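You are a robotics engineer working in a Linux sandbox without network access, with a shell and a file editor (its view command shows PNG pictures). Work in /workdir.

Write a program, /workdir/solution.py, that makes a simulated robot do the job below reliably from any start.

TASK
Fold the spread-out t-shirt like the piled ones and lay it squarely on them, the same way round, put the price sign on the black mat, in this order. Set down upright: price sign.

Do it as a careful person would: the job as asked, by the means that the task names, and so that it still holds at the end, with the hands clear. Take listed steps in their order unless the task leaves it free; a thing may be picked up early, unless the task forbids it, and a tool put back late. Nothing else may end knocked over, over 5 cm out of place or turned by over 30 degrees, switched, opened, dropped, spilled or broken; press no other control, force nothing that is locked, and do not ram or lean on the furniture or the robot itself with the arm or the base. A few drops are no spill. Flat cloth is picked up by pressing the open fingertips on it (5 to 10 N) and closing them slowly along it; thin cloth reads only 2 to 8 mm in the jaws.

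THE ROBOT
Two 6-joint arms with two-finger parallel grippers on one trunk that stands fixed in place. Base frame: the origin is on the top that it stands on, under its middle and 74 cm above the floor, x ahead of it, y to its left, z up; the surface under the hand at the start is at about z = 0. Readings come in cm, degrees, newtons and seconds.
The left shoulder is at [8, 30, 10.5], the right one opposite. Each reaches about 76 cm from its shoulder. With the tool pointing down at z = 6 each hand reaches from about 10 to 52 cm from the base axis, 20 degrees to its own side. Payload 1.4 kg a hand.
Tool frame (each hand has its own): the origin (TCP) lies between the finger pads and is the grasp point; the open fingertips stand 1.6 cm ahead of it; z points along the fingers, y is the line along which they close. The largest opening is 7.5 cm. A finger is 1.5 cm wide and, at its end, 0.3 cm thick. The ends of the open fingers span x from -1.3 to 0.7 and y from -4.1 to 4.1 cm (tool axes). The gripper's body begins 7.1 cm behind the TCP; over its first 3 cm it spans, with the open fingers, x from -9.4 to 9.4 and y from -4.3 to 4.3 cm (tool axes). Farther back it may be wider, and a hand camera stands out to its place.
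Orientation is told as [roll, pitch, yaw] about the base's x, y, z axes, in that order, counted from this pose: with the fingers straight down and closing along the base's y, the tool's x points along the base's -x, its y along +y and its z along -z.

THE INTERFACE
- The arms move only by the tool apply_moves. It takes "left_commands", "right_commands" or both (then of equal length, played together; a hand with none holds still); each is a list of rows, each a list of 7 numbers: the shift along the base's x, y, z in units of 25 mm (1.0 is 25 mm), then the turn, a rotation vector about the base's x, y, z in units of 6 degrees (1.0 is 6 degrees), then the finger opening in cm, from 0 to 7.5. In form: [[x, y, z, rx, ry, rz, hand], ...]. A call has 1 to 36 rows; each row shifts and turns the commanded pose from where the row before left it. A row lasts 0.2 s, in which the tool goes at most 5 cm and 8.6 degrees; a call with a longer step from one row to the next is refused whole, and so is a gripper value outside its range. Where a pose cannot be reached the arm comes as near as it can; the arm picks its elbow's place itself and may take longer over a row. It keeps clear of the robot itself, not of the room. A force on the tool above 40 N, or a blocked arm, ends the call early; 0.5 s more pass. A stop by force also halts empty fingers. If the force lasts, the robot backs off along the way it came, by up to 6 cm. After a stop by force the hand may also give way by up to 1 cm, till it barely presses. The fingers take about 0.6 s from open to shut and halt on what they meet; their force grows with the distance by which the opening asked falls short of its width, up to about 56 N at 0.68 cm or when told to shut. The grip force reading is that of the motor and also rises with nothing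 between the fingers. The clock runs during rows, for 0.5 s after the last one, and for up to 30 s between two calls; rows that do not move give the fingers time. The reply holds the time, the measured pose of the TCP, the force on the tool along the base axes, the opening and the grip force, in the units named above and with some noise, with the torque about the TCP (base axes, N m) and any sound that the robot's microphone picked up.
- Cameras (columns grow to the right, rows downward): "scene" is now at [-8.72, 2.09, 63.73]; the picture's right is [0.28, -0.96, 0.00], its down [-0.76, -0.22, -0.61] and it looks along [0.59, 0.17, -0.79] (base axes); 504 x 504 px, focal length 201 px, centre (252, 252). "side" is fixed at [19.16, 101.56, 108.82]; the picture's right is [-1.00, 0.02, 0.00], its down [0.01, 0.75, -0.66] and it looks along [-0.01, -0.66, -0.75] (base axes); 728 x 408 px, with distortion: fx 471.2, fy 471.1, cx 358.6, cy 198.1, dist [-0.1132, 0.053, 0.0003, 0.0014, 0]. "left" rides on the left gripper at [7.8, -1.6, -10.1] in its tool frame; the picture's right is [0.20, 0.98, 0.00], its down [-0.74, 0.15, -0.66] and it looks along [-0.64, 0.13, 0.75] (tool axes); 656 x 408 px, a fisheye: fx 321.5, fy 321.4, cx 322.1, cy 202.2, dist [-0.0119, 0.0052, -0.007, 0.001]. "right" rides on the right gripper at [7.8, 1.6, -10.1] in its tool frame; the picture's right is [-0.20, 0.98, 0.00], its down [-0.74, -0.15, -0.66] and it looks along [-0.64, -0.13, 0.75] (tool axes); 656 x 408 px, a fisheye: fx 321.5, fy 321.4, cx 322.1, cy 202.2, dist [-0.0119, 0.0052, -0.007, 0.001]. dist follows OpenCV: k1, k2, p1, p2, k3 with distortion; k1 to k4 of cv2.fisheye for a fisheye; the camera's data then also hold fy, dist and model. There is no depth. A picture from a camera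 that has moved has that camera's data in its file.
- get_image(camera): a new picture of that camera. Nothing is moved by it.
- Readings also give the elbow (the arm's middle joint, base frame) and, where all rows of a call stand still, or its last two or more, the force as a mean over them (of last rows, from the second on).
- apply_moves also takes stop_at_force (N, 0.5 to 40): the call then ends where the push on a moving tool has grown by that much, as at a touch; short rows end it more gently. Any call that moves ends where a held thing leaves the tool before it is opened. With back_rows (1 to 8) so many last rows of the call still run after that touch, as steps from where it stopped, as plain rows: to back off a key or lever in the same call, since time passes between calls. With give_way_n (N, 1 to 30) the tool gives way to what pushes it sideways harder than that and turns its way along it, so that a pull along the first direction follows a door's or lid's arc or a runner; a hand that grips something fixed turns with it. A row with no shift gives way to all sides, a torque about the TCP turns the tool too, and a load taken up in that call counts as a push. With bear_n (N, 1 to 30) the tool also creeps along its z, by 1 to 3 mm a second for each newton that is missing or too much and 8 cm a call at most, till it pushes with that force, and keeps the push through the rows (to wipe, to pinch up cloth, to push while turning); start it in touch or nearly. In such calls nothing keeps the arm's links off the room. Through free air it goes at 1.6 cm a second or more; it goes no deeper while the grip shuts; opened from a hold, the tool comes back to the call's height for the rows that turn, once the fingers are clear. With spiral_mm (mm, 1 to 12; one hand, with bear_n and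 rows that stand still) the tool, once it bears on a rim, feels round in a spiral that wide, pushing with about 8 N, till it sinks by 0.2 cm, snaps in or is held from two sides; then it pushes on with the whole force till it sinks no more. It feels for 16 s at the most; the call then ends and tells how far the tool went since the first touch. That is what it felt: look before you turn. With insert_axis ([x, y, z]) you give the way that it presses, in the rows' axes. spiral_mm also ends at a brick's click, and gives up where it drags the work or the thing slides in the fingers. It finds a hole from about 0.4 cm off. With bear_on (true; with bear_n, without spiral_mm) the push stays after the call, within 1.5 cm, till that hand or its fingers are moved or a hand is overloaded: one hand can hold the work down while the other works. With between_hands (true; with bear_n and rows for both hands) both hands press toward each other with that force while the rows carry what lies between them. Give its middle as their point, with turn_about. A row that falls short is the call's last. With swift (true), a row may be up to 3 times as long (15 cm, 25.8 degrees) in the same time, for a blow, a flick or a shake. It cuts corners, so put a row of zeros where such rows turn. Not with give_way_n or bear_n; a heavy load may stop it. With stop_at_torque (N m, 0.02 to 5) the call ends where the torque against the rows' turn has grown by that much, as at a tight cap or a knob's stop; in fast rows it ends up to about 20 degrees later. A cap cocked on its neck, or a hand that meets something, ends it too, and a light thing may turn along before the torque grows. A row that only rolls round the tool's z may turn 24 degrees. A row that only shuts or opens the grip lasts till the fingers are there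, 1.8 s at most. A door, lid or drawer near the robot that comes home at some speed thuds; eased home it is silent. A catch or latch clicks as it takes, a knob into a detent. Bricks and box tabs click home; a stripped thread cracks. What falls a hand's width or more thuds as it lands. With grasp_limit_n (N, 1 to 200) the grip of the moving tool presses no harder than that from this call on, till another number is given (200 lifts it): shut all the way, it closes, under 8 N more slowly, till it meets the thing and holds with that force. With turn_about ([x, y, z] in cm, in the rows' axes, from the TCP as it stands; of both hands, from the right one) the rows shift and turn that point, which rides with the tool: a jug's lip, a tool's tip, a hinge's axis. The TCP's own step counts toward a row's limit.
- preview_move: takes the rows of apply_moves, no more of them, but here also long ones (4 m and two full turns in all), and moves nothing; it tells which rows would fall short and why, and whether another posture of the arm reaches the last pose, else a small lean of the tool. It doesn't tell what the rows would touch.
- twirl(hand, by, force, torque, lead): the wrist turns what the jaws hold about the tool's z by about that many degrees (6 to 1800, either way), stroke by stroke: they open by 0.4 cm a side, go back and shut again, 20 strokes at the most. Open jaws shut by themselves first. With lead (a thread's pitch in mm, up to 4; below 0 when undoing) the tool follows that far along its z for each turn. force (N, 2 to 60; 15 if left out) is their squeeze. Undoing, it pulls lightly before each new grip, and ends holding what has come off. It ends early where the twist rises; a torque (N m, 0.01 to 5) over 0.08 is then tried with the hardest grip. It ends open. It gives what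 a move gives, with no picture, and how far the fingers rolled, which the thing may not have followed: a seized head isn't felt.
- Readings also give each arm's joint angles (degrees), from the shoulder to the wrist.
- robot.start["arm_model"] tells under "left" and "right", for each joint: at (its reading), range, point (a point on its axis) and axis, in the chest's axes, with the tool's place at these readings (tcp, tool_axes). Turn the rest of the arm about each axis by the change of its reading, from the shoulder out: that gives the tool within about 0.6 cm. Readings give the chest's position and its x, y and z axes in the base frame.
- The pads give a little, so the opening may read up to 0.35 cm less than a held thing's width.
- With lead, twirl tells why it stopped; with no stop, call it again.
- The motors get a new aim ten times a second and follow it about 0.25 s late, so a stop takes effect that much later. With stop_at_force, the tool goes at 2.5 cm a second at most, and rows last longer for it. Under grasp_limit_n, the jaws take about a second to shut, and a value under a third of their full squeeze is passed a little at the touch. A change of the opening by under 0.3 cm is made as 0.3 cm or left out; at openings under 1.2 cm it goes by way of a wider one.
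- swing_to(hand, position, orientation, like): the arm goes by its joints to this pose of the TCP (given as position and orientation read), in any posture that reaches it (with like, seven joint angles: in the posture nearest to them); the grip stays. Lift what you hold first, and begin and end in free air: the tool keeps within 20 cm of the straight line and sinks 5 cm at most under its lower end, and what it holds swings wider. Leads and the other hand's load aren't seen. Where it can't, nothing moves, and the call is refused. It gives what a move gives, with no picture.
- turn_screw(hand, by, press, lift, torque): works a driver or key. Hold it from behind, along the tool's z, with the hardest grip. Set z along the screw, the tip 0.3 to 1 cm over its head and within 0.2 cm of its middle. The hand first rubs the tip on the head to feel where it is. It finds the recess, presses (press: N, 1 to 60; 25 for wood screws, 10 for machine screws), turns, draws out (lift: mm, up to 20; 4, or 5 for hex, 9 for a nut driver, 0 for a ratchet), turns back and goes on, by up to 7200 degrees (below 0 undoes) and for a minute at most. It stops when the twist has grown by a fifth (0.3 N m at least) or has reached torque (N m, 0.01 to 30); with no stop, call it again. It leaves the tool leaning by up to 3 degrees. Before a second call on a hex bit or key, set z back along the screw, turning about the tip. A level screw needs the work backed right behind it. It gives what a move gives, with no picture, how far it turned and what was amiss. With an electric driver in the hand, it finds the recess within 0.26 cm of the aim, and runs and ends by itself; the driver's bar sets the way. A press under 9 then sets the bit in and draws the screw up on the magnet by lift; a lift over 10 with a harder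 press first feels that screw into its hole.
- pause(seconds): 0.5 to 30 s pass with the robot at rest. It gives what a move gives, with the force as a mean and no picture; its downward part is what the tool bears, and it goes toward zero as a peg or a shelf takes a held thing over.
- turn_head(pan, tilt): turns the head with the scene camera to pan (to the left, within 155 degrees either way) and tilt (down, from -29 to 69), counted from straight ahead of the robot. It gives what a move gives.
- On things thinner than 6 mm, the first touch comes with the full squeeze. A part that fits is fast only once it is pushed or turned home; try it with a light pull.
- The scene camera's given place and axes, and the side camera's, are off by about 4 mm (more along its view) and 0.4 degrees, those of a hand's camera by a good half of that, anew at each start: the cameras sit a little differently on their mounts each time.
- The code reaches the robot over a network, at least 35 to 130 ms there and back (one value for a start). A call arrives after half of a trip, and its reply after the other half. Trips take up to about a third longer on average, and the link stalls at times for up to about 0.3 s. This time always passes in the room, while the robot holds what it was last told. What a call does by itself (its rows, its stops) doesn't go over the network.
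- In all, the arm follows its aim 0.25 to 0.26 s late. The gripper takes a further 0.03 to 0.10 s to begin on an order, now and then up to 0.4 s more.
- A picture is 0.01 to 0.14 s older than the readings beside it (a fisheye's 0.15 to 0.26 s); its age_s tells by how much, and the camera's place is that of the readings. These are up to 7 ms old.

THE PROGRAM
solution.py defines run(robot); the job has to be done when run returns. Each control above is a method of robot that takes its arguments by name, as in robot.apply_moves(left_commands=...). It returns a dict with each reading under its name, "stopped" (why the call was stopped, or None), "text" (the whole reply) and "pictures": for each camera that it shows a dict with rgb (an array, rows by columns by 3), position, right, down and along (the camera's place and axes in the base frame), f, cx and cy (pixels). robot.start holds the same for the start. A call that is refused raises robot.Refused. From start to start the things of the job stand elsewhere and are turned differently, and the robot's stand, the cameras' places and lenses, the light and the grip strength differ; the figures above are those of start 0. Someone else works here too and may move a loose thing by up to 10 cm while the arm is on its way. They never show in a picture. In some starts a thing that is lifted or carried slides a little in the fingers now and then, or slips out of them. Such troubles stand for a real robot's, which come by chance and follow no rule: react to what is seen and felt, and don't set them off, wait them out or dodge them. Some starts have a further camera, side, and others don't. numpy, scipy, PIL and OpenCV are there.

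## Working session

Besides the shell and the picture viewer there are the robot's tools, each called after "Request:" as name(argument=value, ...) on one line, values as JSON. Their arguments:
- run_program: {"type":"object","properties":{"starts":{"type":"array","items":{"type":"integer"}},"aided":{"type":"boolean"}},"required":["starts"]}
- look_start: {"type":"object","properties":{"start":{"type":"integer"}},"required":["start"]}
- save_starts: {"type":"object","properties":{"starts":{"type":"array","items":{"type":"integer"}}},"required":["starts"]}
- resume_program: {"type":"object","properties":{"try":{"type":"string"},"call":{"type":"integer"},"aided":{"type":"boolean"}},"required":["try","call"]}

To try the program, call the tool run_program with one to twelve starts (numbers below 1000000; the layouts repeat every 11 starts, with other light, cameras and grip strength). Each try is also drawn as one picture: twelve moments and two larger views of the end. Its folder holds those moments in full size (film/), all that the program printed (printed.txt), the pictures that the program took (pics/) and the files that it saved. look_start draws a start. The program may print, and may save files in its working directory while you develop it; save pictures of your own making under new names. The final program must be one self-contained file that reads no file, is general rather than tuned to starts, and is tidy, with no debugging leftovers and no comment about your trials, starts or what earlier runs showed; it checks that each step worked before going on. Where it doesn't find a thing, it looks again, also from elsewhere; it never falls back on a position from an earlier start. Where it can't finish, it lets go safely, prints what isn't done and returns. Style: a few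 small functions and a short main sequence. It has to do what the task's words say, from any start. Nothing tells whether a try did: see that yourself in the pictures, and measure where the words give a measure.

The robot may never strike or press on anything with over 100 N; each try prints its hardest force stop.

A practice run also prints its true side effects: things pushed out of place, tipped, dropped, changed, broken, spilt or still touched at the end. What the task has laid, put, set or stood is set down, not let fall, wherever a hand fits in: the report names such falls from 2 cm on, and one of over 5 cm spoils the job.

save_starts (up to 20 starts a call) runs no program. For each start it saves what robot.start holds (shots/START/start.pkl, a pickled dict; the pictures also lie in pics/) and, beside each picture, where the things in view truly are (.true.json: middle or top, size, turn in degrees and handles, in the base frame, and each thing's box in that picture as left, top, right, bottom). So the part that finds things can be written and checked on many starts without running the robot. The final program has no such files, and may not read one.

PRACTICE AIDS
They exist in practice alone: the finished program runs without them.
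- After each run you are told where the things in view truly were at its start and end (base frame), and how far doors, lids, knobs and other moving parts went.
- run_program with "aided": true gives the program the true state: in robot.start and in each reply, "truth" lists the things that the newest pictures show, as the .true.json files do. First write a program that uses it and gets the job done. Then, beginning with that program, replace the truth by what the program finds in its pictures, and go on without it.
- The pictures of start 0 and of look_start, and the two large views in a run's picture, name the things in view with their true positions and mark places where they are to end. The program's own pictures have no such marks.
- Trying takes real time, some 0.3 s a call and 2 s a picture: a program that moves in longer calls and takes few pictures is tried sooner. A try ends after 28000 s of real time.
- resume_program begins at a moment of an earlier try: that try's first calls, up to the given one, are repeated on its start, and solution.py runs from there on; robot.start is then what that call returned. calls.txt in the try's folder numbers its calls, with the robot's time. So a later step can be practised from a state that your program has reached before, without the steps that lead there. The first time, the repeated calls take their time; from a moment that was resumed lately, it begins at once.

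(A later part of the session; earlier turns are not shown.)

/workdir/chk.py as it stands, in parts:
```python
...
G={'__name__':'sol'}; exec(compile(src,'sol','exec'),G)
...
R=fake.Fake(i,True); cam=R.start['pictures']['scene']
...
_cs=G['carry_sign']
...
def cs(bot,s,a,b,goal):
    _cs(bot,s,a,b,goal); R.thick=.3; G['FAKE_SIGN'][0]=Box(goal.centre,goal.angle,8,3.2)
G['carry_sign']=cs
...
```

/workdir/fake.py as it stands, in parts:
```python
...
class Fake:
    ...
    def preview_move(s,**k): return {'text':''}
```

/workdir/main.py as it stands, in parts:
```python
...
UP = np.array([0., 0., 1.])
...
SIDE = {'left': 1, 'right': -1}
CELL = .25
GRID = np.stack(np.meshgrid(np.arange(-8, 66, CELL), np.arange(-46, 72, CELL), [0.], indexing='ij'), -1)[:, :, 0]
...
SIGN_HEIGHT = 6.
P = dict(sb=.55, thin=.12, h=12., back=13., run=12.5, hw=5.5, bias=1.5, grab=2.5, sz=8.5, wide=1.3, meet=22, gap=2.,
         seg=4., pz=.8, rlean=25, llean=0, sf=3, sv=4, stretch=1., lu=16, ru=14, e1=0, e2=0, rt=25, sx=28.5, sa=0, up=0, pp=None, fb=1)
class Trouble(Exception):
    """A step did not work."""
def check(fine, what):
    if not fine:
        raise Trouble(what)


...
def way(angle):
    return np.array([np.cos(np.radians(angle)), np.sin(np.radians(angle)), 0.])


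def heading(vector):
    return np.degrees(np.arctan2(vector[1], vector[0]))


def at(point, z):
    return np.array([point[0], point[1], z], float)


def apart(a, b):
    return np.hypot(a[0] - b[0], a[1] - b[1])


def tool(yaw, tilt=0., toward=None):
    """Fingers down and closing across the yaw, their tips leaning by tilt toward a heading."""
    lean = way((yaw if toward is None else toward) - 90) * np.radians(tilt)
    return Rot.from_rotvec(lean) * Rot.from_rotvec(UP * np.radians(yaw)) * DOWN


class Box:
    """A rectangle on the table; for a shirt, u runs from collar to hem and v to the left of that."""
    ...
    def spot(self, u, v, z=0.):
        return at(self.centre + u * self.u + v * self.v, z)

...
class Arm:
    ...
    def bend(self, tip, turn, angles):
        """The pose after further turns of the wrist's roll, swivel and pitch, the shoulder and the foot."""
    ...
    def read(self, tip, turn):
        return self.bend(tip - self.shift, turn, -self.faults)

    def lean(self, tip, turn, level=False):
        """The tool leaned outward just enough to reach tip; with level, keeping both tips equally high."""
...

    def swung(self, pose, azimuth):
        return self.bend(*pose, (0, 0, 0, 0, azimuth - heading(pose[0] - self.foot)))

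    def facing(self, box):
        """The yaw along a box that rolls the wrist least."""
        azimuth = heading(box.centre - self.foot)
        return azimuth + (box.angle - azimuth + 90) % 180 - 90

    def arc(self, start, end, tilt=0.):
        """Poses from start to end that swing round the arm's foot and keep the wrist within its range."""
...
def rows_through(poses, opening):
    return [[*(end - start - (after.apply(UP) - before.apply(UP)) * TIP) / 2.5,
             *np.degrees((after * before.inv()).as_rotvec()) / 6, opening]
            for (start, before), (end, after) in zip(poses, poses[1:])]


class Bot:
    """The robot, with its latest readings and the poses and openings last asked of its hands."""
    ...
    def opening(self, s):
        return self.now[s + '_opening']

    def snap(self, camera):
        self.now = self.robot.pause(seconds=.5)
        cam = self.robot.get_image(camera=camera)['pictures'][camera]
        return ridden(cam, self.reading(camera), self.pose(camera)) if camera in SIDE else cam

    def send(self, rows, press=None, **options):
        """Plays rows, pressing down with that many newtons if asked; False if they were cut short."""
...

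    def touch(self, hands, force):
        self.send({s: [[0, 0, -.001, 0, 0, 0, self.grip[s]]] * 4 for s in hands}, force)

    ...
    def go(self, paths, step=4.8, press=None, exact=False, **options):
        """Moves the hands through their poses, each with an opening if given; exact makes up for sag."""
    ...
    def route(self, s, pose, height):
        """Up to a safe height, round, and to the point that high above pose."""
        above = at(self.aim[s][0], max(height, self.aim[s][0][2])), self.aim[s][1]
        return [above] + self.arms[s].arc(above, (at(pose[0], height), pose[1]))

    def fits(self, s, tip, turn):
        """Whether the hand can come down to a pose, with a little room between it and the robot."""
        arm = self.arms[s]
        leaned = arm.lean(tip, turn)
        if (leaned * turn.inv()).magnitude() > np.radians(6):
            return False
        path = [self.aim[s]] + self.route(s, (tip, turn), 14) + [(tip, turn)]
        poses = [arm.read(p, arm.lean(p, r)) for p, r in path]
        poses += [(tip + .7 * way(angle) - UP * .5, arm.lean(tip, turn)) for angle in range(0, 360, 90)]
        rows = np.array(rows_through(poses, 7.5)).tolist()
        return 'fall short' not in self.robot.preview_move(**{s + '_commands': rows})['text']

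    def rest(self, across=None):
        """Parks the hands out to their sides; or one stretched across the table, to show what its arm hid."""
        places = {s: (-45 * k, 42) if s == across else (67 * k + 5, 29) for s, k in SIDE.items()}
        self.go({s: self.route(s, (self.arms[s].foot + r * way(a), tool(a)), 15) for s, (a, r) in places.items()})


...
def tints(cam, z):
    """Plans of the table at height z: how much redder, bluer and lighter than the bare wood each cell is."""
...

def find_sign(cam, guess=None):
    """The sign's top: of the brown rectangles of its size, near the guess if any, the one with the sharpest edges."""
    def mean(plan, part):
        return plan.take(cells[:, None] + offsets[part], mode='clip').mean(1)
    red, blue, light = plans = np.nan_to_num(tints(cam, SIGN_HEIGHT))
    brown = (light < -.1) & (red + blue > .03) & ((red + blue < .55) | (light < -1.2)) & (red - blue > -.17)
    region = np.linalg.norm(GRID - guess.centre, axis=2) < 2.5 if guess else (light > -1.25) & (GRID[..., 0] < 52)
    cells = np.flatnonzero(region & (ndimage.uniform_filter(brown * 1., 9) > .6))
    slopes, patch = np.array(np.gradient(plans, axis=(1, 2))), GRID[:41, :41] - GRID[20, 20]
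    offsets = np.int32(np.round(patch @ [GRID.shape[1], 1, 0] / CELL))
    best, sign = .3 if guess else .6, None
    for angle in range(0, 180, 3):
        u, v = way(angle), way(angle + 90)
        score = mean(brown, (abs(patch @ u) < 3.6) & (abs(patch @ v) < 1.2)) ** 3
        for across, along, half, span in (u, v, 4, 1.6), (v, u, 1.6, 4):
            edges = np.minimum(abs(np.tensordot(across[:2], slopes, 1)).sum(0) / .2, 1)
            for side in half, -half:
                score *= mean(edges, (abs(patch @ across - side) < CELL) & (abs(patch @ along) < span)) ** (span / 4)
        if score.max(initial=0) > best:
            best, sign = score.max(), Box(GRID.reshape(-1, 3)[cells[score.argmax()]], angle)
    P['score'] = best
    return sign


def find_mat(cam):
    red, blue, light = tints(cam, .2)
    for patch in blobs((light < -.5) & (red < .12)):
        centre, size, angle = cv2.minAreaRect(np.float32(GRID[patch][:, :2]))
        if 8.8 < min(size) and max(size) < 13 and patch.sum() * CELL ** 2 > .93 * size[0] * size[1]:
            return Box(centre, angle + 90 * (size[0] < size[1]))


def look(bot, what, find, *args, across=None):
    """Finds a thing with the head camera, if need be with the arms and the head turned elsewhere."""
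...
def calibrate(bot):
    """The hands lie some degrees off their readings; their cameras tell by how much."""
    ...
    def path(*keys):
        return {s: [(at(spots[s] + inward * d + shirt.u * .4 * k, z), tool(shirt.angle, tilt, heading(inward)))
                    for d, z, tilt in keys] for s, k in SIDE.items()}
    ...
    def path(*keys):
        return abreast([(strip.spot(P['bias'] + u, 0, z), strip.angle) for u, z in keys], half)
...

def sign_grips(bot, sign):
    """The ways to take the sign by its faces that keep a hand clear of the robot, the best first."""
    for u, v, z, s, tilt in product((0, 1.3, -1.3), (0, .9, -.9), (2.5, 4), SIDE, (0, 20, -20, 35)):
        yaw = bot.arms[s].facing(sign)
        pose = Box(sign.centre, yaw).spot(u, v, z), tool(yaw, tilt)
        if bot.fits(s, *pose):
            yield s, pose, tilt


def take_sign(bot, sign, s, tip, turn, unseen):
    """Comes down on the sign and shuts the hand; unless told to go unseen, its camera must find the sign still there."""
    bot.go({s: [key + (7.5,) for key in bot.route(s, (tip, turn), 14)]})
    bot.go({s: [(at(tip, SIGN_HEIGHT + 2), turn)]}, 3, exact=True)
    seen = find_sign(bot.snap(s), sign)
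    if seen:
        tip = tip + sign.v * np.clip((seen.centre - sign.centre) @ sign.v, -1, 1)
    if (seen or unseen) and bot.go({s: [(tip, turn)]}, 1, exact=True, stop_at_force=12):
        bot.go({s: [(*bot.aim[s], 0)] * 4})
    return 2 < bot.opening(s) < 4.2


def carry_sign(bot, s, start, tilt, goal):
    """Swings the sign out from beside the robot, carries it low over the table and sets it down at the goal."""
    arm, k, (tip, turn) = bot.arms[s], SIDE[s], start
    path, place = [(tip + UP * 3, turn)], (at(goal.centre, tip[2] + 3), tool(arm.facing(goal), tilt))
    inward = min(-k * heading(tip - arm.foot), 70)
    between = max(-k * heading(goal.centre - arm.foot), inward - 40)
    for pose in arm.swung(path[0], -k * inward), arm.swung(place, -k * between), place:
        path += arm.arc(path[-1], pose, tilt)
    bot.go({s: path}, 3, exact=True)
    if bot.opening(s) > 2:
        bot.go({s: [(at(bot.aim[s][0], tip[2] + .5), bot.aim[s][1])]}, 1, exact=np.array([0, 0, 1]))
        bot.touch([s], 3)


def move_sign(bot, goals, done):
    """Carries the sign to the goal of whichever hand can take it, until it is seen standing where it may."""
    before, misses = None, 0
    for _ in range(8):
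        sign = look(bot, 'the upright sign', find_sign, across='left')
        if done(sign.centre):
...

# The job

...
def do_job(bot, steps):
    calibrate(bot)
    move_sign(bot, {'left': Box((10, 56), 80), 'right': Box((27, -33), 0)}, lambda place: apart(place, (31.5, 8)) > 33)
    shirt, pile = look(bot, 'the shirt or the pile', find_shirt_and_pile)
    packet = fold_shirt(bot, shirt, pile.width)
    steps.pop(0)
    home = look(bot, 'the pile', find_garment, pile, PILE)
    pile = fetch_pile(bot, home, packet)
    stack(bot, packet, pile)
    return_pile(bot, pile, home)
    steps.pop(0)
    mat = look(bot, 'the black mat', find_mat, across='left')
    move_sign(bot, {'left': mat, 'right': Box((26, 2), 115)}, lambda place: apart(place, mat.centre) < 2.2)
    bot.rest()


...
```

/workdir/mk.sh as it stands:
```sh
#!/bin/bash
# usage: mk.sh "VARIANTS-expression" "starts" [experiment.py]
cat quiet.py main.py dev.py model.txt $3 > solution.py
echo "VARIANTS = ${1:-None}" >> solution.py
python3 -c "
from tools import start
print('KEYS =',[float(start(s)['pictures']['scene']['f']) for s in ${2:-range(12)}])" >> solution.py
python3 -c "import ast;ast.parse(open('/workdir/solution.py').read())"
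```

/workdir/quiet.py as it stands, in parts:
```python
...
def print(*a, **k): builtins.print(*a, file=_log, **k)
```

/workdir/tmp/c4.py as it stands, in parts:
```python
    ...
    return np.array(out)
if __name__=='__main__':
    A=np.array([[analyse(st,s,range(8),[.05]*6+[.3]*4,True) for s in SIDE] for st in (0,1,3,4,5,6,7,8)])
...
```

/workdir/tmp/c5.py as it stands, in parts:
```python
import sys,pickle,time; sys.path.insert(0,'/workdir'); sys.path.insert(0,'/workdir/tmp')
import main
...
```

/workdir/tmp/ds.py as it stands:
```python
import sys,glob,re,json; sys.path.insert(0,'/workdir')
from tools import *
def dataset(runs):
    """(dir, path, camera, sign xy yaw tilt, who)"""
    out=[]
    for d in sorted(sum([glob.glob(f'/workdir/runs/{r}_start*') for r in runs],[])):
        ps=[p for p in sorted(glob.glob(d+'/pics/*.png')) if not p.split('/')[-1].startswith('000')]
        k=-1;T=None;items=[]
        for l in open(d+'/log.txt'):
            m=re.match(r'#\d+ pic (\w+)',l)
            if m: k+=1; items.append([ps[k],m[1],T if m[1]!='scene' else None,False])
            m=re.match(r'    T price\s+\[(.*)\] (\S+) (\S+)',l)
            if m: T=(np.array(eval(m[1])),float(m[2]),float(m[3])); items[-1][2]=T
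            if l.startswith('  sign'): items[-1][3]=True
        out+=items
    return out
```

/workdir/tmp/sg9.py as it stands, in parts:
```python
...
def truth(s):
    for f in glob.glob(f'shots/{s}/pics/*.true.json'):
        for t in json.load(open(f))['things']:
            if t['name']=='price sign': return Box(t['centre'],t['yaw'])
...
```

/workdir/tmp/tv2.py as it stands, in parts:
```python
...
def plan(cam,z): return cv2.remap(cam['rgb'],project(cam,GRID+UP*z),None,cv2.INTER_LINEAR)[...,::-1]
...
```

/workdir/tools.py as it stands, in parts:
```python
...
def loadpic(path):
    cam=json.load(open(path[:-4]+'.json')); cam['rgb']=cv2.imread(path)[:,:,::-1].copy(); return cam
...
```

```bash
cd /workdir && cat > tmp/sg11.py <<'EOF'
import sys; sys.path.insert(0,'/workdir/tmp')
from ds import *
from main import *
from multiprocessing import Pool
def scores(cam):
    def mean(plan, part):
        return plan.take(cells[:, None] + offsets[part], mode='clip').mean(1)
    red, blue, light = plans = np.nan_to_num(tints(cam, SIGN_HEIGHT))
    brown = (light < -.1) & (red + blue > .03) & ((red + blue < .55) | (light < -1.2)) & (red - blue > -.17)
    cells = np.flatnonzero((light > -1.25) & (GRID[..., 0] < 52) & (ndimage.uniform_filter(brown * 1., 9) > .6))
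    slopes, patch = np.array(np.gradient(plans, axis=(1, 2))), GRID[:41, :41] - GRID[20, 20]
    offsets = np.int32(np.round(patch @ [GRID.shape[1], 1, 0] / CELL))
    best=np.zeros(len(cells))
    for angle in range(0, 180, 3):
        u, v = way(angle), way(angle + 90)
        score = mean(brown, (abs(patch @ u) < 3.6) & (abs(patch @ v) < 1.2)) ** 3
        for across, along, half, span in (u, v, 4, 1.6), (v, u, 1.6, 4):
            edges = np.minimum(abs(np.tensordot(across[:2], slopes, 1)).sum(0) / .2, 1)
            for side in half, -half:
                score *= mean(edges, (abs(patch @ across - side) < CELL) & (abs(patch @ along) < span)) ** (span / 4)
        best=np.maximum(best,score)
    return GRID.reshape(-1,3)[cells],best
def one(it):
    p,c,T,used=it
    pts,sc=scores(loadpic(p)); near=np.linalg.norm(pts[:,:2]-T[0][:2],axis=1)<6
    t=sc[near].max(initial=0); k=np.argmax(sc*~near)
    return p[14:],T[0][:2],t,pts[k][:2],sc[k]
if __name__=='__main__':
    its=[];seen=set()
    for it in dataset(['025','029']):
        p,c,T,used=it
        if c!='scene' or not used or T is None: continue
        key=(p.split('/')[3],tuple(T[0]))
        if key in seen: continue
        seen.add(key); its.append(it)
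    with Pool(2) as P_: R=P_.map(one,its)
    for r in R: print(r[0].replace('/pics',''),r[1],'%.2f'%r[2],'| false',r[3],'%.2f'%r[4])
EOF
time python3 tmp/sg11.py
```

```text
025_start0/005_scene.png [ 16.4 -16.8] 0.91 | false [41.25 40.75] 0.39
025_start1/004_scene.png [  5.8 -14.6] 0.74 | false [ -0.75 -45.25] 0.45
025_start1/170_scene.png [26.4  1.6] 0.79 | false [30.  53.5] 0.44
025_start1/209_scene.png [20.3 48.7] 0.79 | false [30.   45.25] 0.54
025_start10/005_scene.png [  0.3 -15.2] 0.75 | false [-8.   71.25] 0.36
025_start10/174_scene.png [24.8  3. ] 0.87 | false [44.25 43.75] 0.49
025_start10/197_scene.png [21.8 45.9] 0.80 | false [44.25 43.75] 0.45
025_start11/004_scene.png [ 16.4 -16.8] 0.91 | false [47.25 50.75] 0.35
025_start2/005_scene.png [ 10.7 -14. ] 0.71 | false [24.25 61.75] 0.51
025_start3/004_scene.png [  2.1 -13.1] 0.80 | false [43.  39.5] 0.34
025_start3/199_scene.png [26.9  1.6] 0.77 | false [29.   46.25] 0.59
025_start3/226_scene.png [20.8 46. ] 0.64 | false [29.5 48. ] 0.48
025_start4/005_scene.png [ 7.7 -9.5] 0.81 | false [44.5  40.25] 0.39
025_start4/033_scene.png [ 6.3 -8.2] 0.20 | false [44.   40.25] 0.35
025_start5/005_scene.png [  1.6 -12.9] 0.85 | false [  6.5 -30. ] 0.51
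025_start6/004_scene.png [  1.7 -17.4] 0.79 | false [44.25 41.25] 0.47
025_start7/004_scene.png [  2.7 -16.4] 0.83 | false [ 3.   29.25] 0.34
025_start7/215_scene.png [24.4  2.5] 0.82 | false [37.5 44.5] 0.74
025_start8/005_scene.png [ 10.  -11.1] 0.79 | false [ 7.25 33.25] 0.57
025_start8/073_scene.png [ 27.  -32.9] 0.82 | false [ 7.25 33.25] 0.58
025_start9/004_scene.png [  4.  -15.4] 0.74 | false [41.   40.25] 0.44
025_start9/166_scene.png [  4.1 -14.7] 0.76 | false [47.75 44.  ] 0.43
025_start9/183_scene.png [  4.3 -13.7] 0.70 | false [48.25 44.  ] 0.40
025_start9/202_scene.png [25.6  1.9] 0.88 | false [47.5 44. ] 0.46
029_start0/038_scene.png [ 16.4 -16.8] 0.92 | false [ 7.   29.25] 0.35
029_start0/060_scene.png [ 9.6 55.2] 0.80 | false [27.   10.75] 0.33
029_start0/088_scene.png [21.  47.1] 0.60 | false [ 7.   29.25] 0.36
029_start12/038_scene.png [  5.8 -14.6] 0.73 | false [20.5  2. ] 0.26
029_start12/070_scene.png [20.8 44. ] 0.90 | false [16.75 39.5 ] 0.28
029_start12/090_scene.png [20.7 46.4] 0.69 | false [16.75 41.5 ] 0.28
029_start14/038_scene.png [  2.1 -13.1] 0.77 | false [  6.75 -45.5 ] 0.43
029_start14/070_scene.png [20.3 46.9] 0.78 | false [  6.75 -45.5 ] 0.43
029_start16/040_scene.png [  1.6 -12.9] 0.73 | false [-8.   69.75] 0.39
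029_start16/070_scene.png [21.6 46.8] 0.81 | false [-8.   69.75] 0.38
029_start17/039_scene.png [  1.7 -17.4] 0.71 | false [33.75 39.25] 0.53
029_start17/124_scene.png [28.5  0. ] 0.78 | false [33.75 39.25] 0.37
029_start17/145_scene.png [20.4 46.1] 0.89 | false [33.75 39.  ] 0.53
029_start18/038_scene.png [  2.7 -16.4] 0.77 | false [-8.  69.5] 0.43
029_start19/038_scene.png [ 10.  -11.1] 0.81 | false [ 6.75 28.75] 0.39
029_start19/061_scene.png [10.4 55.6] 0.79 | false [ 6.5  28.75] 0.33
029_start19/083_scene.png [ 6.5 59.2] 0.81 | false [ 6.75 28.75] 0.34
029_start19/103_scene.png [21.4 47. ] 0.76 | false [49.   -6.75] 0.42
029_start2/039_scene.png [ 10.7 -14. ] 0.70 | false [  5.5  -30.75] 0.44
029_start2/061_scene.png [10.2 56.1] 0.64 | false [36.25 43.5 ] 0.55
029_start21/039_scene.png [  0.3 -15.2] 0.79 | false [  6.   -45.75] 0.28
029_start21/071_scene.png [20.2 46.3] 0.89 | false [  6.   -45.75] 0.27
029_start4/039_scene.png [ 7.7 -9.5] 0.80 | false [  6.25 -46.  ] 0.26
029_start4/062_scene.png [ 9.3 55.6] 0.70 | false [  6.5 -46. ] 0.28
029_start4/090_scene.png [20.7 47.6] 0.81 | false [  6.25 -46.  ] 0.26
029_start6/038_scene.png [  1.7 -17.4] 0.80 | false [ 5.75 28.25] 0.58
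029_start6/126_scene.png [24.  -5.5] 0.17 | false [48.25 -6.  ] 0.57
029_start9/039_scene.png [  4.  -15.4] 0.78 | false [ 6.75 29.  ] 0.32
029_start9/073_scene.png [  6.7 -15. ] 0.19 | false [41.75 40.5 ] 0.49
real	1m12.031s
user	2m21.303s
sys	0m0.736s
```

```bash
cd /workdir && python3 - <<'EOF'
s=open('main.py').read()
def rep(a,b,n=1):
    global s
    assert s.count(a)==n,(a,s.count(a))
    s=s.replace(a,b)
rep('''    def swung(self, pose, azimuth):
        return self.bend(*pose, (0, 0, 0, 0, azimuth - heading(pose[0] - self.foot)))

''','')
a=s.index("    def fits(self"); b=s.index("    def rest(self")
s=s[:a]+'''    def fits(self, s, tip, turn):
        """Whether the hand can come down to a pose and keep clear of the robot, by its readings and in truth."""
        arm = self.arms[s]
        if (arm.lean(tip, turn) * turn.inv()).magnitude() > np.radians(6):
            return False
        room = [(tip + .4 * way(angle) - UP * .3, turn) for angle in range(0, 360, 90)]
        poses = [arm.read(p, arm.lean(p, r)) for p, r in [self.aim[s]] + self.route(s, (tip, turn), 14) + room]
        rows = np.array(rows_through(poses + [(tip, arm.lean(tip, turn))], 7.5)).tolist()
        return 'fall short' not in self.robot.preview_move(**{s + '_commands': rows})['text']

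'''+s[b:]
a=s.index("def find_sign"); b=s.index("def find_mat")
s=s[:a]+'''def find_sign(cam, guess=None):
    """The sign's top: of the brown rectangles of its size, the one with the sharpest edges; near a guess less will do."""
    def mean(plan, part):
        return plan.take(cells[:, None] + offsets[part], mode='clip').mean(1)
    red, blue, light = plans = np.nan_to_num(tints(cam, SIGN_HEIGHT))
    brown = (light < -.1) & (red + blue > .03) & ((red + blue < .55) | (light < -1.2)) & (red - blue > -.17)
    favour = np.interp(np.linalg.norm(GRID - (guess.centre if guess else 1e3), axis=2), (3, 14), (1.6, 1))
    free = (GRID[..., 0] < 45) & (np.linalg.norm(abs(GRID) - (6, 30, 0), axis=2) > 6)
    cells = np.flatnonzero(free & ((light > -1.25) | (favour > 1.5)) & (ndimage.uniform_filter(brown * 1., 9) > .6))
    slopes, patch = np.array(np.gradient(plans, axis=(1, 2))), GRID[:41, :41] - GRID[20, 20]
    offsets = np.int32(np.round(patch @ [GRID.shape[1], 1, 0] / CELL))
    best, sign = .6, None
    for angle in range(0, 180, 3):
        u, v = way(angle), way(angle + 90)
        score = favour.take(cells) * mean(brown, (abs(patch @ u) < 3.6) & (abs(patch @ v) < 1.2)) ** 3
        for across, along, half, span in (u, v, 4, 1.6), (v, u, 1.6, 4):
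            edges = np.minimum(abs(np.tensordot(across[:2], slopes, 1)).sum(0) / .2, 1)
            for side in half, -half:
                score *= mean(edges, (abs(patch @ across - side) < CELL) & (abs(patch @ along) < span)) ** (span / 4)
        if score.max(initial=0) > best:
            best, sign = score.max(), Box(GRID.reshape(-1, 3)[cells[score.argmax()]], angle)
    P['score'] = best
    return sign


'''+s[b:]
a=s.index("def sign_grips"); b=s.index("# The job")
s=s[:a]+'''def sign_grips(bot, sign):
    """The ways to take the sign by its faces that keep a hand clear of the robot, the best first."""
    for u, s, z, v, tilt in product((0, 1.3, -1.3, 2.6, -2.6), SIDE, (2, 3.5), (0, .9, -.9), (0, 20, 35)):
        yaw = bot.arms[s].facing(sign)
        pose = Box(sign.centre, yaw).spot(u, v, z), tool(yaw, tilt)
        if bot.fits(s, *pose):
            yield s, pose, u, tilt


def take_sign(bot, s, sign, tip, turn, unseen):
    """Comes down on the sign and shuts the hand; unless told to go unseen, its camera must find the sign still there."""
    bot.go({s: [key + (7.5,) for key in bot.route(s, (tip, turn), 14)]})
    bot.go({s: [(at(tip, SIGN_HEIGHT + 2), turn)]}, 1.5)
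    seen = find_sign(bot.snap(s), sign)
    if seen and apart(seen.centre, sign.centre) < 2.5:
        tip = tip + sign.v * np.clip((seen.centre - sign.centre) @ sign.v, -1, 1)
    elif not unseen:
        return False
    for _ in range(2):
        if bot.pose(s)[0][2] > tip[2] + .6 and not bot.go({s: [(tip, turn)]}, 1, exact=True, stop_at_force=12):
            break
    if bot.pose(s)[0][2] < SIGN_HEIGHT - 1.5:
        bot.go({s: [(*bot.aim[s], 0)] * 4})
    return 2 < bot.opening(s) < 4.2


def carry_sign(bot, s, u, tilt, goal):
    """Carries the sign low over the table: out between mast and arm to the middle, in the left hand on to the goal."""
    arm, tip, turn = bot.arms[s], bot.pose(s)[0], bot.aim[s][1]
    gates = [gate for gate in ((-1, -14.5), (5, -13), (16, -8)) if gate[0] > tip[0] + 2 and tip[1] < 0]
    path = [(at(point, tip[2] + 3), turn) for point in [tip] + gates]
    for box in [Box((20, 8), 120)] * int(tip[1] < 0) + [goal] * (s == 'left'):
        yaw = arm.facing(box)
        path += arm.arc(path[-1], (at(box.centre + u * way(yaw), tip[2] + 3), tool(yaw, tilt)), tilt)
    bot.go({s: path}, 2)
    if bot.opening(s) > 2:
        bot.go({s: [(at(bot.aim[s][0], tip[2] + 1), bot.aim[s][1])]}, 1)
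        bot.touch([s], 3, 8)


def move_sign(bot, guess, goal, done):
    """Carries the sign toward the goal until it is seen standing at a place that will do."""
    before, misses = None, 0
    for _ in range(10):
        sign = look(bot, 'the upright sign', find_sign, guess, across='left')
        if done(sign.centre):
            return sign
        misses = misses + 1 if before and apart(sign.centre, before.centre) < 1.5 else 0
        bot.rest()
        grips = list(islice(sign_grips(bot, sign), max(misses, 1)))
        check(grips, 'the sign stands where no hand fits')
        before, (s, pose, u, tilt) = sign, grips[-1]
        print('  GRIP', s, pose[0], u, tilt)
        if take_sign(bot, s, sign, *pose, misses):
            carry_sign(bot, s, u, tilt, goal)
        tip, turn = bot.pose(s)
        bot.go({s: [(tip, turn, gap) for gap in (5, 7.5, 7.5)] + [(at(tip, 14), turn)]}, 2)
        guess = Box(tip, 0)
    raise Trouble('the sign did not get to its place')


'''+s[b:]
rep('''    def touch(self, hands, force):
        self.send({s: [[0, 0, -.001, 0, 0, 0, self.grip[s]]] * 4 for s in hands}, force)''','''    def touch(self, hands, force, rows=4):
        self.send({s: [[0, 0, -.001, 0, 0, 0, self.grip[s]]] * rows for s in hands}, force)''')
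rep('''    move_sign(bot, {'left': Box((10, 56), 80), 'right': Box((27, -33), 0)}, lambda place: apart(place, (31.5, 8)) > 33)
''','''    sign = move_sign(bot, None, Box((10, 56), 80), lambda place: apart(place, (31.5, 8)) > 33)
''')
rep("move_sign(bot, {'left': mat, 'right': Box((26, 2), 115)}, lambda","move_sign(bot, sign, mat, lambda")
open('main.py','w').write(s)
s=open('chk.py').read()
s=s.replace("_cs(bot,s,a,b,goal); R.thick=.3; G['FAKE_SIGN'][0]=Box(goal.centre,goal.angle,8,3.2)","_cs(bot,s,a,b,goal); R.thick=.3; G['FAKE_SIGN'][0]=Box(bot.aim[s][0],goal.angle,8,3.2)")
open('chk.py','w').write(s)
EOF
cat > x3.py <<'EOF'

def experiment(robot):
    bot = Bot(robot)
    calibrate(bot)
    try:
        sign = move_sign(bot, None, Box((10, 56), 80), lambda place: apart(place, (31.5, 8)) > 33)
        mat = look(bot, 'the black mat', find_mat, across='left')
        move_sign(bot, sign, mat, lambda place: apart(place, mat.centre) < 2.2)
    except Trouble as t:
        print('Stopped:', t)
EOF
python3 chk.py 0 "{}" v | grep -E "sign|err|time" | cut -c1-130; ./mk.sh "" "range(12)" x3.py
```

```text
#27 22s rest<look<move_sign |l [35.7  0.3 15. ] k-0 t13 F[ 0 -1  0] g7.50 |r [ 19.6 -55.6  15. ] k0 t3 F[1 0 0] g7.50
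#28 26s rest<move_sign |l [15.  57.6 15. ] k-0 t3 F[ 0 -1  0] g7.50 |r [ 19.6 -55.6  15. ] k0 t3 F[1 0 0] g7.50
#30 31s take_sign<move_sign |l [ 16.7 -16.7  14. ] k-0 t20 F[ 0 -1  0] g7.50
#31 33s take_sign<move_sign |l [ 16.7 -16.7   8. ] k-0 t20 F[ 0 -1  0] g7.50
#34 35s take_sign<move_sign |l [ 16.8 -16.8   2. ] k-0 t20 F[ 0 -1  0] g7.50
#35 36s take_sign<move_sign |l [ 16.8 -16.8   2. ] k-0 t20 F[ 0 -1  0] g3.10
#36 42s carry_sign<move_sign |l [28.5 20.3  5. ] k-0 t20 F[ 0 -1  0] g3.10
#37 47s carry_sign<move_sign |l [10. 56.  5.] k-0 t20 F[ 0 -1  0] g3.10
#38 48s carry_sign<move_sign |l [10. 56.  3.] k-0 t20 F[ 0 -1  0] g3.10
#39 51s touch<carry_sign<move_sign |l [10. 56.  3.] k-0 t20 F[ 0 -1  0] g3.10
#40 53s move_sign |l [10. 56. 15.] k-0 t20 F[ 0 -1  0] g7.50
#41 57s rest<look<move_sign |l [35.7  0.3 16. ] k0 t13 F[ 0 -1  0] g7.50 |r [ 19.6 -55.6  15. ] k0 t3 F[1 0 0] g7.50
 8 rows err 0.0 right 7 | arms 3.6 upper motor 7 | self 6.1 cam mastfoot right 7 | low 5.9 << #66 127s slide<bring |l [45.5  9.1  
 21 rows err 0.0 right 20 | arms 3.7 elbow motor 1 | self 8.7 cam upper right 18 | low 16.9 << #68 133s rest<look<bring |l [15.  5
#130 253s rest<look<move_sign |l [35.7  0.3 16. ] k0 t13 F[ 0 -1  0] g7.50 |r [ 19.6 -55.6  16. ] k0 t3 F[1 0 0] g7.50
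#131 257s rest<move_sign |l [15.  57.6 16. ] k0 t3 F[ 0 -1  0] g7.50 |r [ 19.6 -55.6  16. ] k0 t3 F[1 0 0] g7.50
#133 258s take_sign<move_sign |l [10. 56. 15.] k0 t0 F[ 0 -1  0] g7.50
#134 260s take_sign<move_sign |l [10. 56.  9.] k0 t0 F[ 0 -1  0] g7.50
#137 262s take_sign<move_sign |l [10. 56.  2.] k0 t0 F[ 0 -1  0] g7.50
#138 263s take_sign<move_sign |l [10. 56.  2.] k0 t0 F[ 0 -1  0] g3.10
#139 266s carry_sign<move_sign |l [21. 47.  6.] k0 t0 F[ 0 -1  0] g3.10
#140 267s carry_sign<move_sign |l [21. 47.  4.] k0 t0 F[ 0 -1  0] g3.10
#141 270s touch<carry_sign<move_sign |l [21. 47.  4.] k0 t0 F[ 0 -1  0] g3.10
#142 272s move_sign |l [21. 47. 15.] k0 t0 F[ 0 -1  0] g7.50
#143 276s rest<look<move_sign |l [35.7  0.3 16. ] k0 t13 F[ 0 -1  0] g7.50 |r [ 19.6 -55.6  16. ] k0 t3 F[1 0 0] g7.50
#144 280s rest |l [15.  57.6 16. ] k0 t3 F[ 0 -1  0] g7.50 |r [ 19.6 -55.6  16. ] k0 t3 F[1 0 0] g7. time 280
```

Request:
run_program(starts=[6,2,9,17,18,19,28,29,31,32,37,39], aided=true)

```text
start 6: the program ran to its end; ended at 128 s after 130 calls; force stops 0; side effects: none; picture: runs/032_start6/film.png
truly, at the start (base frame, cm): red t-shirt middle [34.2, 5.0, 0.2], its own corners (two of the hem, then the upper outer ends) [[57.8, -11.1, 0.2], [56.9, 22.2, 0.2], [22.1, 29.9, 0.3], [23.4, -20.5, 0.3]], the middle of its top edge [13.9, 4.5, 0.2], 100% lying open; price sign middle [1.7, -17.4, 3.0], turned -119.0 degrees; black mat top [21.0, 47.0, 0.2], turned 90.0 degrees; folded red t-shirt middle [44.2, 52.2, 3.1], turned 91.0 degrees; folded red t-shirt middle [43.1, 52.9, 1.0], turned 89.0 degrees
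truly, at the end (base frame, cm): red t-shirt middle [34.2, 5.0, 0.2], its own corners (two of the hem, then the upper outer ends) [[57.8, -11.1, 0.2], [56.9, 22.2, 0.2], [22.1, 29.9, 0.3], [23.4, -20.5, 0.3]], the middle of its top edge [13.9, 4.5, 0.2], 100% lying open; price sign middle [21.1, 46.9, 3.2], turned 90.0 degrees; black mat top [21.0, 47.0, 0.2], turned 90.0 degrees

start 2: the program ran to its end; ended at 125 s after 76 calls; force stops 0; side effects: none; picture: runs/032_start2/film.png
truly, at the start (base frame, cm): red t-shirt middle [31.8, 7.8, 0.2], its own corners (two of the hem, then the upper outer ends) [[55.8, -7.6, 0.2], [54.0, 25.6, 0.2], [19.0, 32.4, 0.3], [21.6, -18.0, 0.3]], the middle of its top edge [11.5, 6.7, 0.2], 100% lying open; price sign middle [10.7, -14.0, 3.0], turned -60.0 degrees; black mat top [21.0, 47.0, 0.2], turned 90.0 degrees; folded red t-shirt middle [44.2, 52.2, 3.1], turned 91.0 degrees; folded red t-shirt middle [43.1, 52.9, 1.0], turned 89.0 degrees
truly, at the end (base frame, cm): red t-shirt middle [31.8, 7.8, 0.2], its own corners (two of the hem, then the upper outer ends) [[55.8, -7.6, 0.2], [54.0, 25.6, 0.2], [19.0, 32.4, 0.3], [21.6, -18.0, 0.3]], the middle of its top edge [11.5, 6.7, 0.2], 100% lying open; price sign middle [20.8, 47.5, 3.2], turned 90.0 degrees; black mat top [21.0, 47.0, 0.2], turned 90.0 degrees

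start 9: the program ran to its end; ended at 123 s after 91 calls; force stops 0; side effects: none; picture: runs/032_start9/film.png
truly, at the start (base frame, cm): red t-shirt middle [35.3, 10.4, 0.2], its own corners (two of the hem, then the upper outer ends) [[58.7, -5.9, 0.2], [58.1, 27.4, 0.2], [23.4, 35.4, 0.3], [24.3, -15.0, 0.3]], the middle of its top edge [15.0, 10.0, 0.2], 100% lying open; price sign middle [4.0, -15.4, 3.0], turned -16.0 degrees; black mat top [21.0, 47.0, 0.2], turned 90.0 degrees; folded red t-shirt middle [44.2, 52.2, 3.1], turned 91.0 degrees; folded red t-shirt middle [43.1, 52.9, 1.0], turned 89.0 degrees
truly, at the end (base frame, cm): red t-shirt middle [35.3, 10.4, 0.2], its own corners (two of the hem, then the upper outer ends) [[58.7, -5.9, 0.2], [58.1, 27.4, 0.2], [23.4, 35.4, 0.2], [24.3, -15.0, 0.2]], the middle of its top edge [15.0, 10.0, 0.2], 100% lying open; price sign middle [20.6, 46.2, 3.2], turned 90.0 degrees; black mat top [21.0, 47.0, 0.2], turned 90.0 degrees

start 17: the program ran to its end; ended at 126 s after 101 calls; force stops 0; side effects: none; picture: runs/032_start17/film.png
truly, at the start (base frame, cm): red t-shirt middle [34.2, 5.0, 0.2], its own corners (two of the hem, then the upper outer ends) [[57.8, -11.1, 0.2], [56.9, 22.2, 0.2], [22.1, 29.9, 0.3], [23.4, -20.5, 0.3]], the middle of its top edge [13.9, 4.5, 0.2], 100% lying open; price sign middle [1.7, -17.4, 3.0], turned -119.0 degrees; black mat top [21.0, 47.0, 0.2], turned 90.0 degrees; folded red t-shirt middle [44.2, 52.2, 3.1], turned 91.0 degrees; folded red t-shirt middle [43.1, 52.9, 1.0], turned 89.0 degrees
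truly, at the end (base frame, cm): red t-shirt middle [34.2, 5.0, 0.2], its own corners (two of the hem, then the upper outer ends) [[57.8, -11.1, 0.2], [56.9, 22.2, 0.2], [22.1, 29.9, 0.3], [23.4, -20.5, 0.3]], the middle of its top edge [13.9, 4.5, 0.2], 100% lying open; price sign middle [20.2, 45.3, 3.2], turned 90.0 degrees; black mat top [21.0, 47.0, 0.2], turned 90.0 degrees

start 18: the program ran to its end; ended at 127 s after 157 calls; force stops 0; side effects: none; picture: runs/032_start18/film.png
truly, at the start (base frame, cm): red t-shirt middle [30.3, 8.9, 0.2], its own corners (two of the hem, then the upper outer ends) [[53.7, -7.5, 0.2], [53.3, 25.8, 0.2], [18.9, 33.9, 0.2], [19.1, -16.4, 0.3]], the middle of its top edge [10.1, 8.7, 0.2], 100% lying open; price sign middle [2.7, -16.4, 3.0], turned 53.0 degrees; black mat top [21.0, 47.0, 0.2], turned 90.0 degrees; folded red t-shirt middle [44.2, 52.2, 3.1], turned 91.0 degrees; folded red t-shirt middle [43.1, 52.9, 1.0], turned 89.0 degrees
truly, at the end (base frame, cm): red t-shirt middle [30.3, 8.9, 0.2], its own corners (two of the hem, then the upper outer ends) [[53.7, -7.5, 0.2], [53.3, 25.8, 0.2], [18.9, 33.9, 0.2], [19.1, -16.4, 0.3]], the middle of its top edge [10.1, 8.7, 0.2], 100% lying open; price sign middle [20.8, 46.7, 3.2], turned -90.0 degrees; black mat top [21.0, 47.0, 0.2], turned 90.0 degrees

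start 19: the program ran to its end; ended at 118 s after 74 calls; force stops 0; side effects: none; picture: runs/032_start19/film.png
truly, at the start (base frame, cm): red t-shirt middle [31.0, 8.1, 0.2], its own corners (two of the hem, then the upper outer ends) [[56.4, -4.9, 0.2], [51.4, 28.0, 0.2], [15.9, 31.4, 0.3], [23.4, -18.5, 0.3]], the middle of its top edge [10.9, 5.1, 0.2], 100% lying open; price sign middle [10.0, -11.1, 3.0], turned 103.0 degrees; black mat top [21.0, 47.0, 0.2], turned 90.0 degrees; folded red t-shirt middle [44.2, 52.2, 3.1], turned 91.0 degrees; folded red t-shirt middle [43.1, 52.9, 1.0], turned 89.0 degrees
truly, at the end (base frame, cm): red t-shirt middle [31.0, 8.1, 0.2], its own corners (two of the hem, then the upper outer ends) [[56.4, -4.9, 0.2], [51.4, 28.0, 0.2], [15.9, 31.4, 0.3], [23.4, -18.5, 0.3]], the middle of its top edge [10.9, 5.1, 0.2], 100% lying open; price sign middle [21.6, 47.2, 3.2], turned -89.0 degrees; black mat top [21.0, 47.0, 0.2], turned 90.0 degrees

start 28: the program ran to its end; ended at 130 s after 129 calls; force stops 0; side effects: none; picture: runs/032_start28/film.png
truly, at the start (base frame, cm): red t-shirt middle [34.2, 5.0, 0.2], its own corners (two of the hem, then the upper outer ends) [[57.8, -11.1, 0.2], [56.9, 22.2, 0.2], [22.1, 29.9, 0.3], [23.4, -20.5, 0.3]], the middle of its top edge [13.9, 4.5, 0.2], 100% lying open; price sign middle [1.7, -17.4, 3.0], turned -119.0 degrees; black mat top [21.0, 47.0, 0.2], turned 90.0 degrees; folded red t-shirt middle [44.2, 52.2, 3.1], turned 91.0 degrees; folded red t-shirt middle [43.1, 52.9, 1.0], turned 89.0 degrees
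truly, at the end (base frame, cm): red t-shirt middle [34.2, 5.0, 0.2], its own corners (two of the hem, then the upper outer ends) [[57.8, -11.1, 0.2], [56.9, 22.2, 0.2], [22.1, 29.9, 0.3], [23.4, -20.5, 0.3]], the middle of its top edge [13.9, 4.5, 0.2], 100% lying open; price sign middle [20.5, 46.9, 3.2], turned 91.0 degrees; black mat top [21.0, 47.0, 0.2], turned 90.0 degrees

start 29: the program ran to its end; ended at 128 s after 227 calls; force stops 0; side effects: none; picture: runs/032_start29/film.png
truly, at the start (base frame, cm): red t-shirt middle [30.3, 8.9, 0.2], its own corners (two of the hem, then the upper outer ends) [[53.7, -7.5, 0.2], [53.3, 25.8, 0.2], [18.9, 33.9, 0.2], [19.1, -16.4, 0.3]], the middle of its top edge [10.1, 8.7, 0.2], 100% lying open; price sign middle [2.7, -16.4, 3.0], turned 53.0 degrees; black mat top [21.0, 47.0, 0.2], turned 90.0 degrees; folded red t-shirt middle [44.2, 52.2, 3.1], turned 91.0 degrees; folded red t-shirt middle [43.1, 52.9, 1.0], turned 89.0 degrees
truly, at the end (base frame, cm): red t-shirt middle [30.3, 8.9, 0.2], its own corners (two of the hem, then the upper outer ends) [[53.7, -7.5, 0.2], [53.3, 25.8, 0.2], [18.9, 33.9, 0.2], [19.1, -16.4, 0.3]], the middle of its top edge [10.1, 8.7, 0.2], 100% lying open; price sign middle [20.8, 46.7, 3.2], turned -90.0 degrees; black mat top [21.0, 47.0, 0.2], turned 90.0 degrees

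start 31: the program ran to its end; ended at 135 s after 127 calls; force stops 0; side effects: none; picture: runs/032_start31/film.png
truly, at the start (base frame, cm): red t-shirt middle [35.3, 10.4, 0.2], its own corners (two of the hem, then the upper outer ends) [[58.7, -5.9, 0.2], [58.1, 27.4, 0.2], [23.4, 35.4, 0.3], [24.3, -15.0, 0.3]], the middle of its top edge [15.0, 10.0, 0.2], 100% lying open; price sign middle [4.0, -15.4, 3.0], turned -16.0 degrees; black mat top [21.0, 47.0, 0.2], turned 90.0 degrees; folded red t-shirt middle [44.2, 52.2, 3.1], turned 91.0 degrees; folded red t-shirt middle [43.1, 52.9, 1.0], turned 89.0 degrees
truly, at the end (base frame, cm): red t-shirt middle [35.3, 10.4, 0.2], its own corners (two of the hem, then the upper outer ends) [[58.7, -5.9, 0.2], [58.1, 27.4, 0.2], [23.4, 35.4, 0.2], [24.3, -15.0, 0.2]], the middle of its top edge [15.0, 10.0, 0.2], 100% lying open; price sign middle [21.1, 46.7, 3.2], turned 90.0 degrees; black mat top [21.0, 47.0, 0.2], turned 90.0 degrees

start 32: the program ran to its end; ended at 113 s after 72 calls; force stops 0; side effects: none; picture: runs/032_start32/film.png
truly, at the start (base frame, cm): red t-shirt middle [34.0, 10.3, 0.2], its own corners (two of the hem, then the upper outer ends) [[58.8, -3.8, 0.2], [55.3, 29.3, 0.2], [19.9, 34.2, 0.3], [25.2, -16.0, 0.3]], the middle of its top edge [13.8, 8.2, 0.2], 100% lying open; price sign middle [0.3, -15.2, 3.0], turned 38.0 degrees; black mat top [21.0, 47.0, 0.2], turned 90.0 degrees; folded red t-shirt middle [44.2, 52.2, 3.1], turned 91.0 degrees; folded red t-shirt middle [43.1, 52.9, 1.0], turned 89.0 degrees
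truly, at the end (base frame, cm): red t-shirt middle [34.0, 10.3, 0.2], its own corners (two of the hem, then the upper outer ends) [[58.8, -3.8, 0.2], [55.3, 29.3, 0.2], [19.9, 34.2, 0.3], [25.2, -16.0, 0.3]], the middle of its top edge [13.8, 8.2, 0.2], 100% lying open; price sign middle [21.1, 46.6, 3.2], turned -91.0 degrees; black mat top [21.0, 47.0, 0.2], turned 90.0 degrees

start 37: the program ran to its end; ended at 120 s after 74 calls; force stops 0; side effects: none; picture: runs/032_start37/film.png
truly, at the start (base frame, cm): red t-shirt middle [33.3, 11.3, 0.2], its own corners (two of the hem, then the upper outer ends) [[58.1, -2.8, 0.2], [54.6, 30.3, 0.2], [19.2, 35.2, 0.3], [24.5, -15.0, 0.3]], the middle of its top edge [13.1, 9.2, 0.2], 100% lying open; price sign middle [7.7, -9.5, 3.0], turned -133.0 degrees; black mat top [21.0, 47.0, 0.2], turned 90.0 degrees; folded red t-shirt middle [44.2, 52.2, 3.1], turned 91.0 degrees; folded red t-shirt middle [43.1, 52.9, 1.0], turned 89.0 degrees
truly, at the end (base frame, cm): red t-shirt middle [33.3, 11.3, 0.2], its own corners (two of the hem, then the upper outer ends) [[58.1, -2.8, 0.2], [54.6, 30.3, 0.2], [19.2, 35.2, 0.3], [24.5, -15.0, 0.3]], the middle of its top edge [13.1, 9.2, 0.2], 100% lying open; price sign middle [20.6, 47.4, 3.2], turned 90.0 degrees; black mat top [21.0, 47.0, 0.2], turned 90.0 degrees

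start 39: the program ran to its end; ended at 129 s after 131 calls; force stops 0; side effects: none; picture: runs/032_start39/film.png
truly, at the start (base frame, cm): red t-shirt middle [34.2, 5.0, 0.2], its own corners (two of the hem, then the upper outer ends) [[57.8, -11.1, 0.2], [56.9, 22.2, 0.2], [22.1, 29.9, 0.3], [23.4, -20.5, 0.3]], the middle of its top edge [13.9, 4.5, 0.2], 100% lying open; price sign middle [1.7, -17.4, 3.0], turned -119.0 degrees; black mat top [21.0, 47.0, 0.2], turned 90.0 degrees; folded red t-shirt middle [44.2, 52.2, 3.1], turned 91.0 degrees; folded red t-shirt middle [43.1, 52.9, 1.0], turned 89.0 degrees
truly, at the end (base frame, cm): red t-shirt middle [34.2, 5.0, 0.2], its own corners (two of the hem, then the upper outer ends) [[57.8, -11.1, 0.2], [56.9, 22.2, 0.2], [22.1, 29.9, 0.3], [23.4, -20.5, 0.3]], the middle of its top edge [13.9, 4.5, 0.2], 100% lying open; price sign middle [20.2, 46.5, 3.2], turned 89.0 degrees; black mat top [21.0, 47.0, 0.2], turned 90.0 degrees
```

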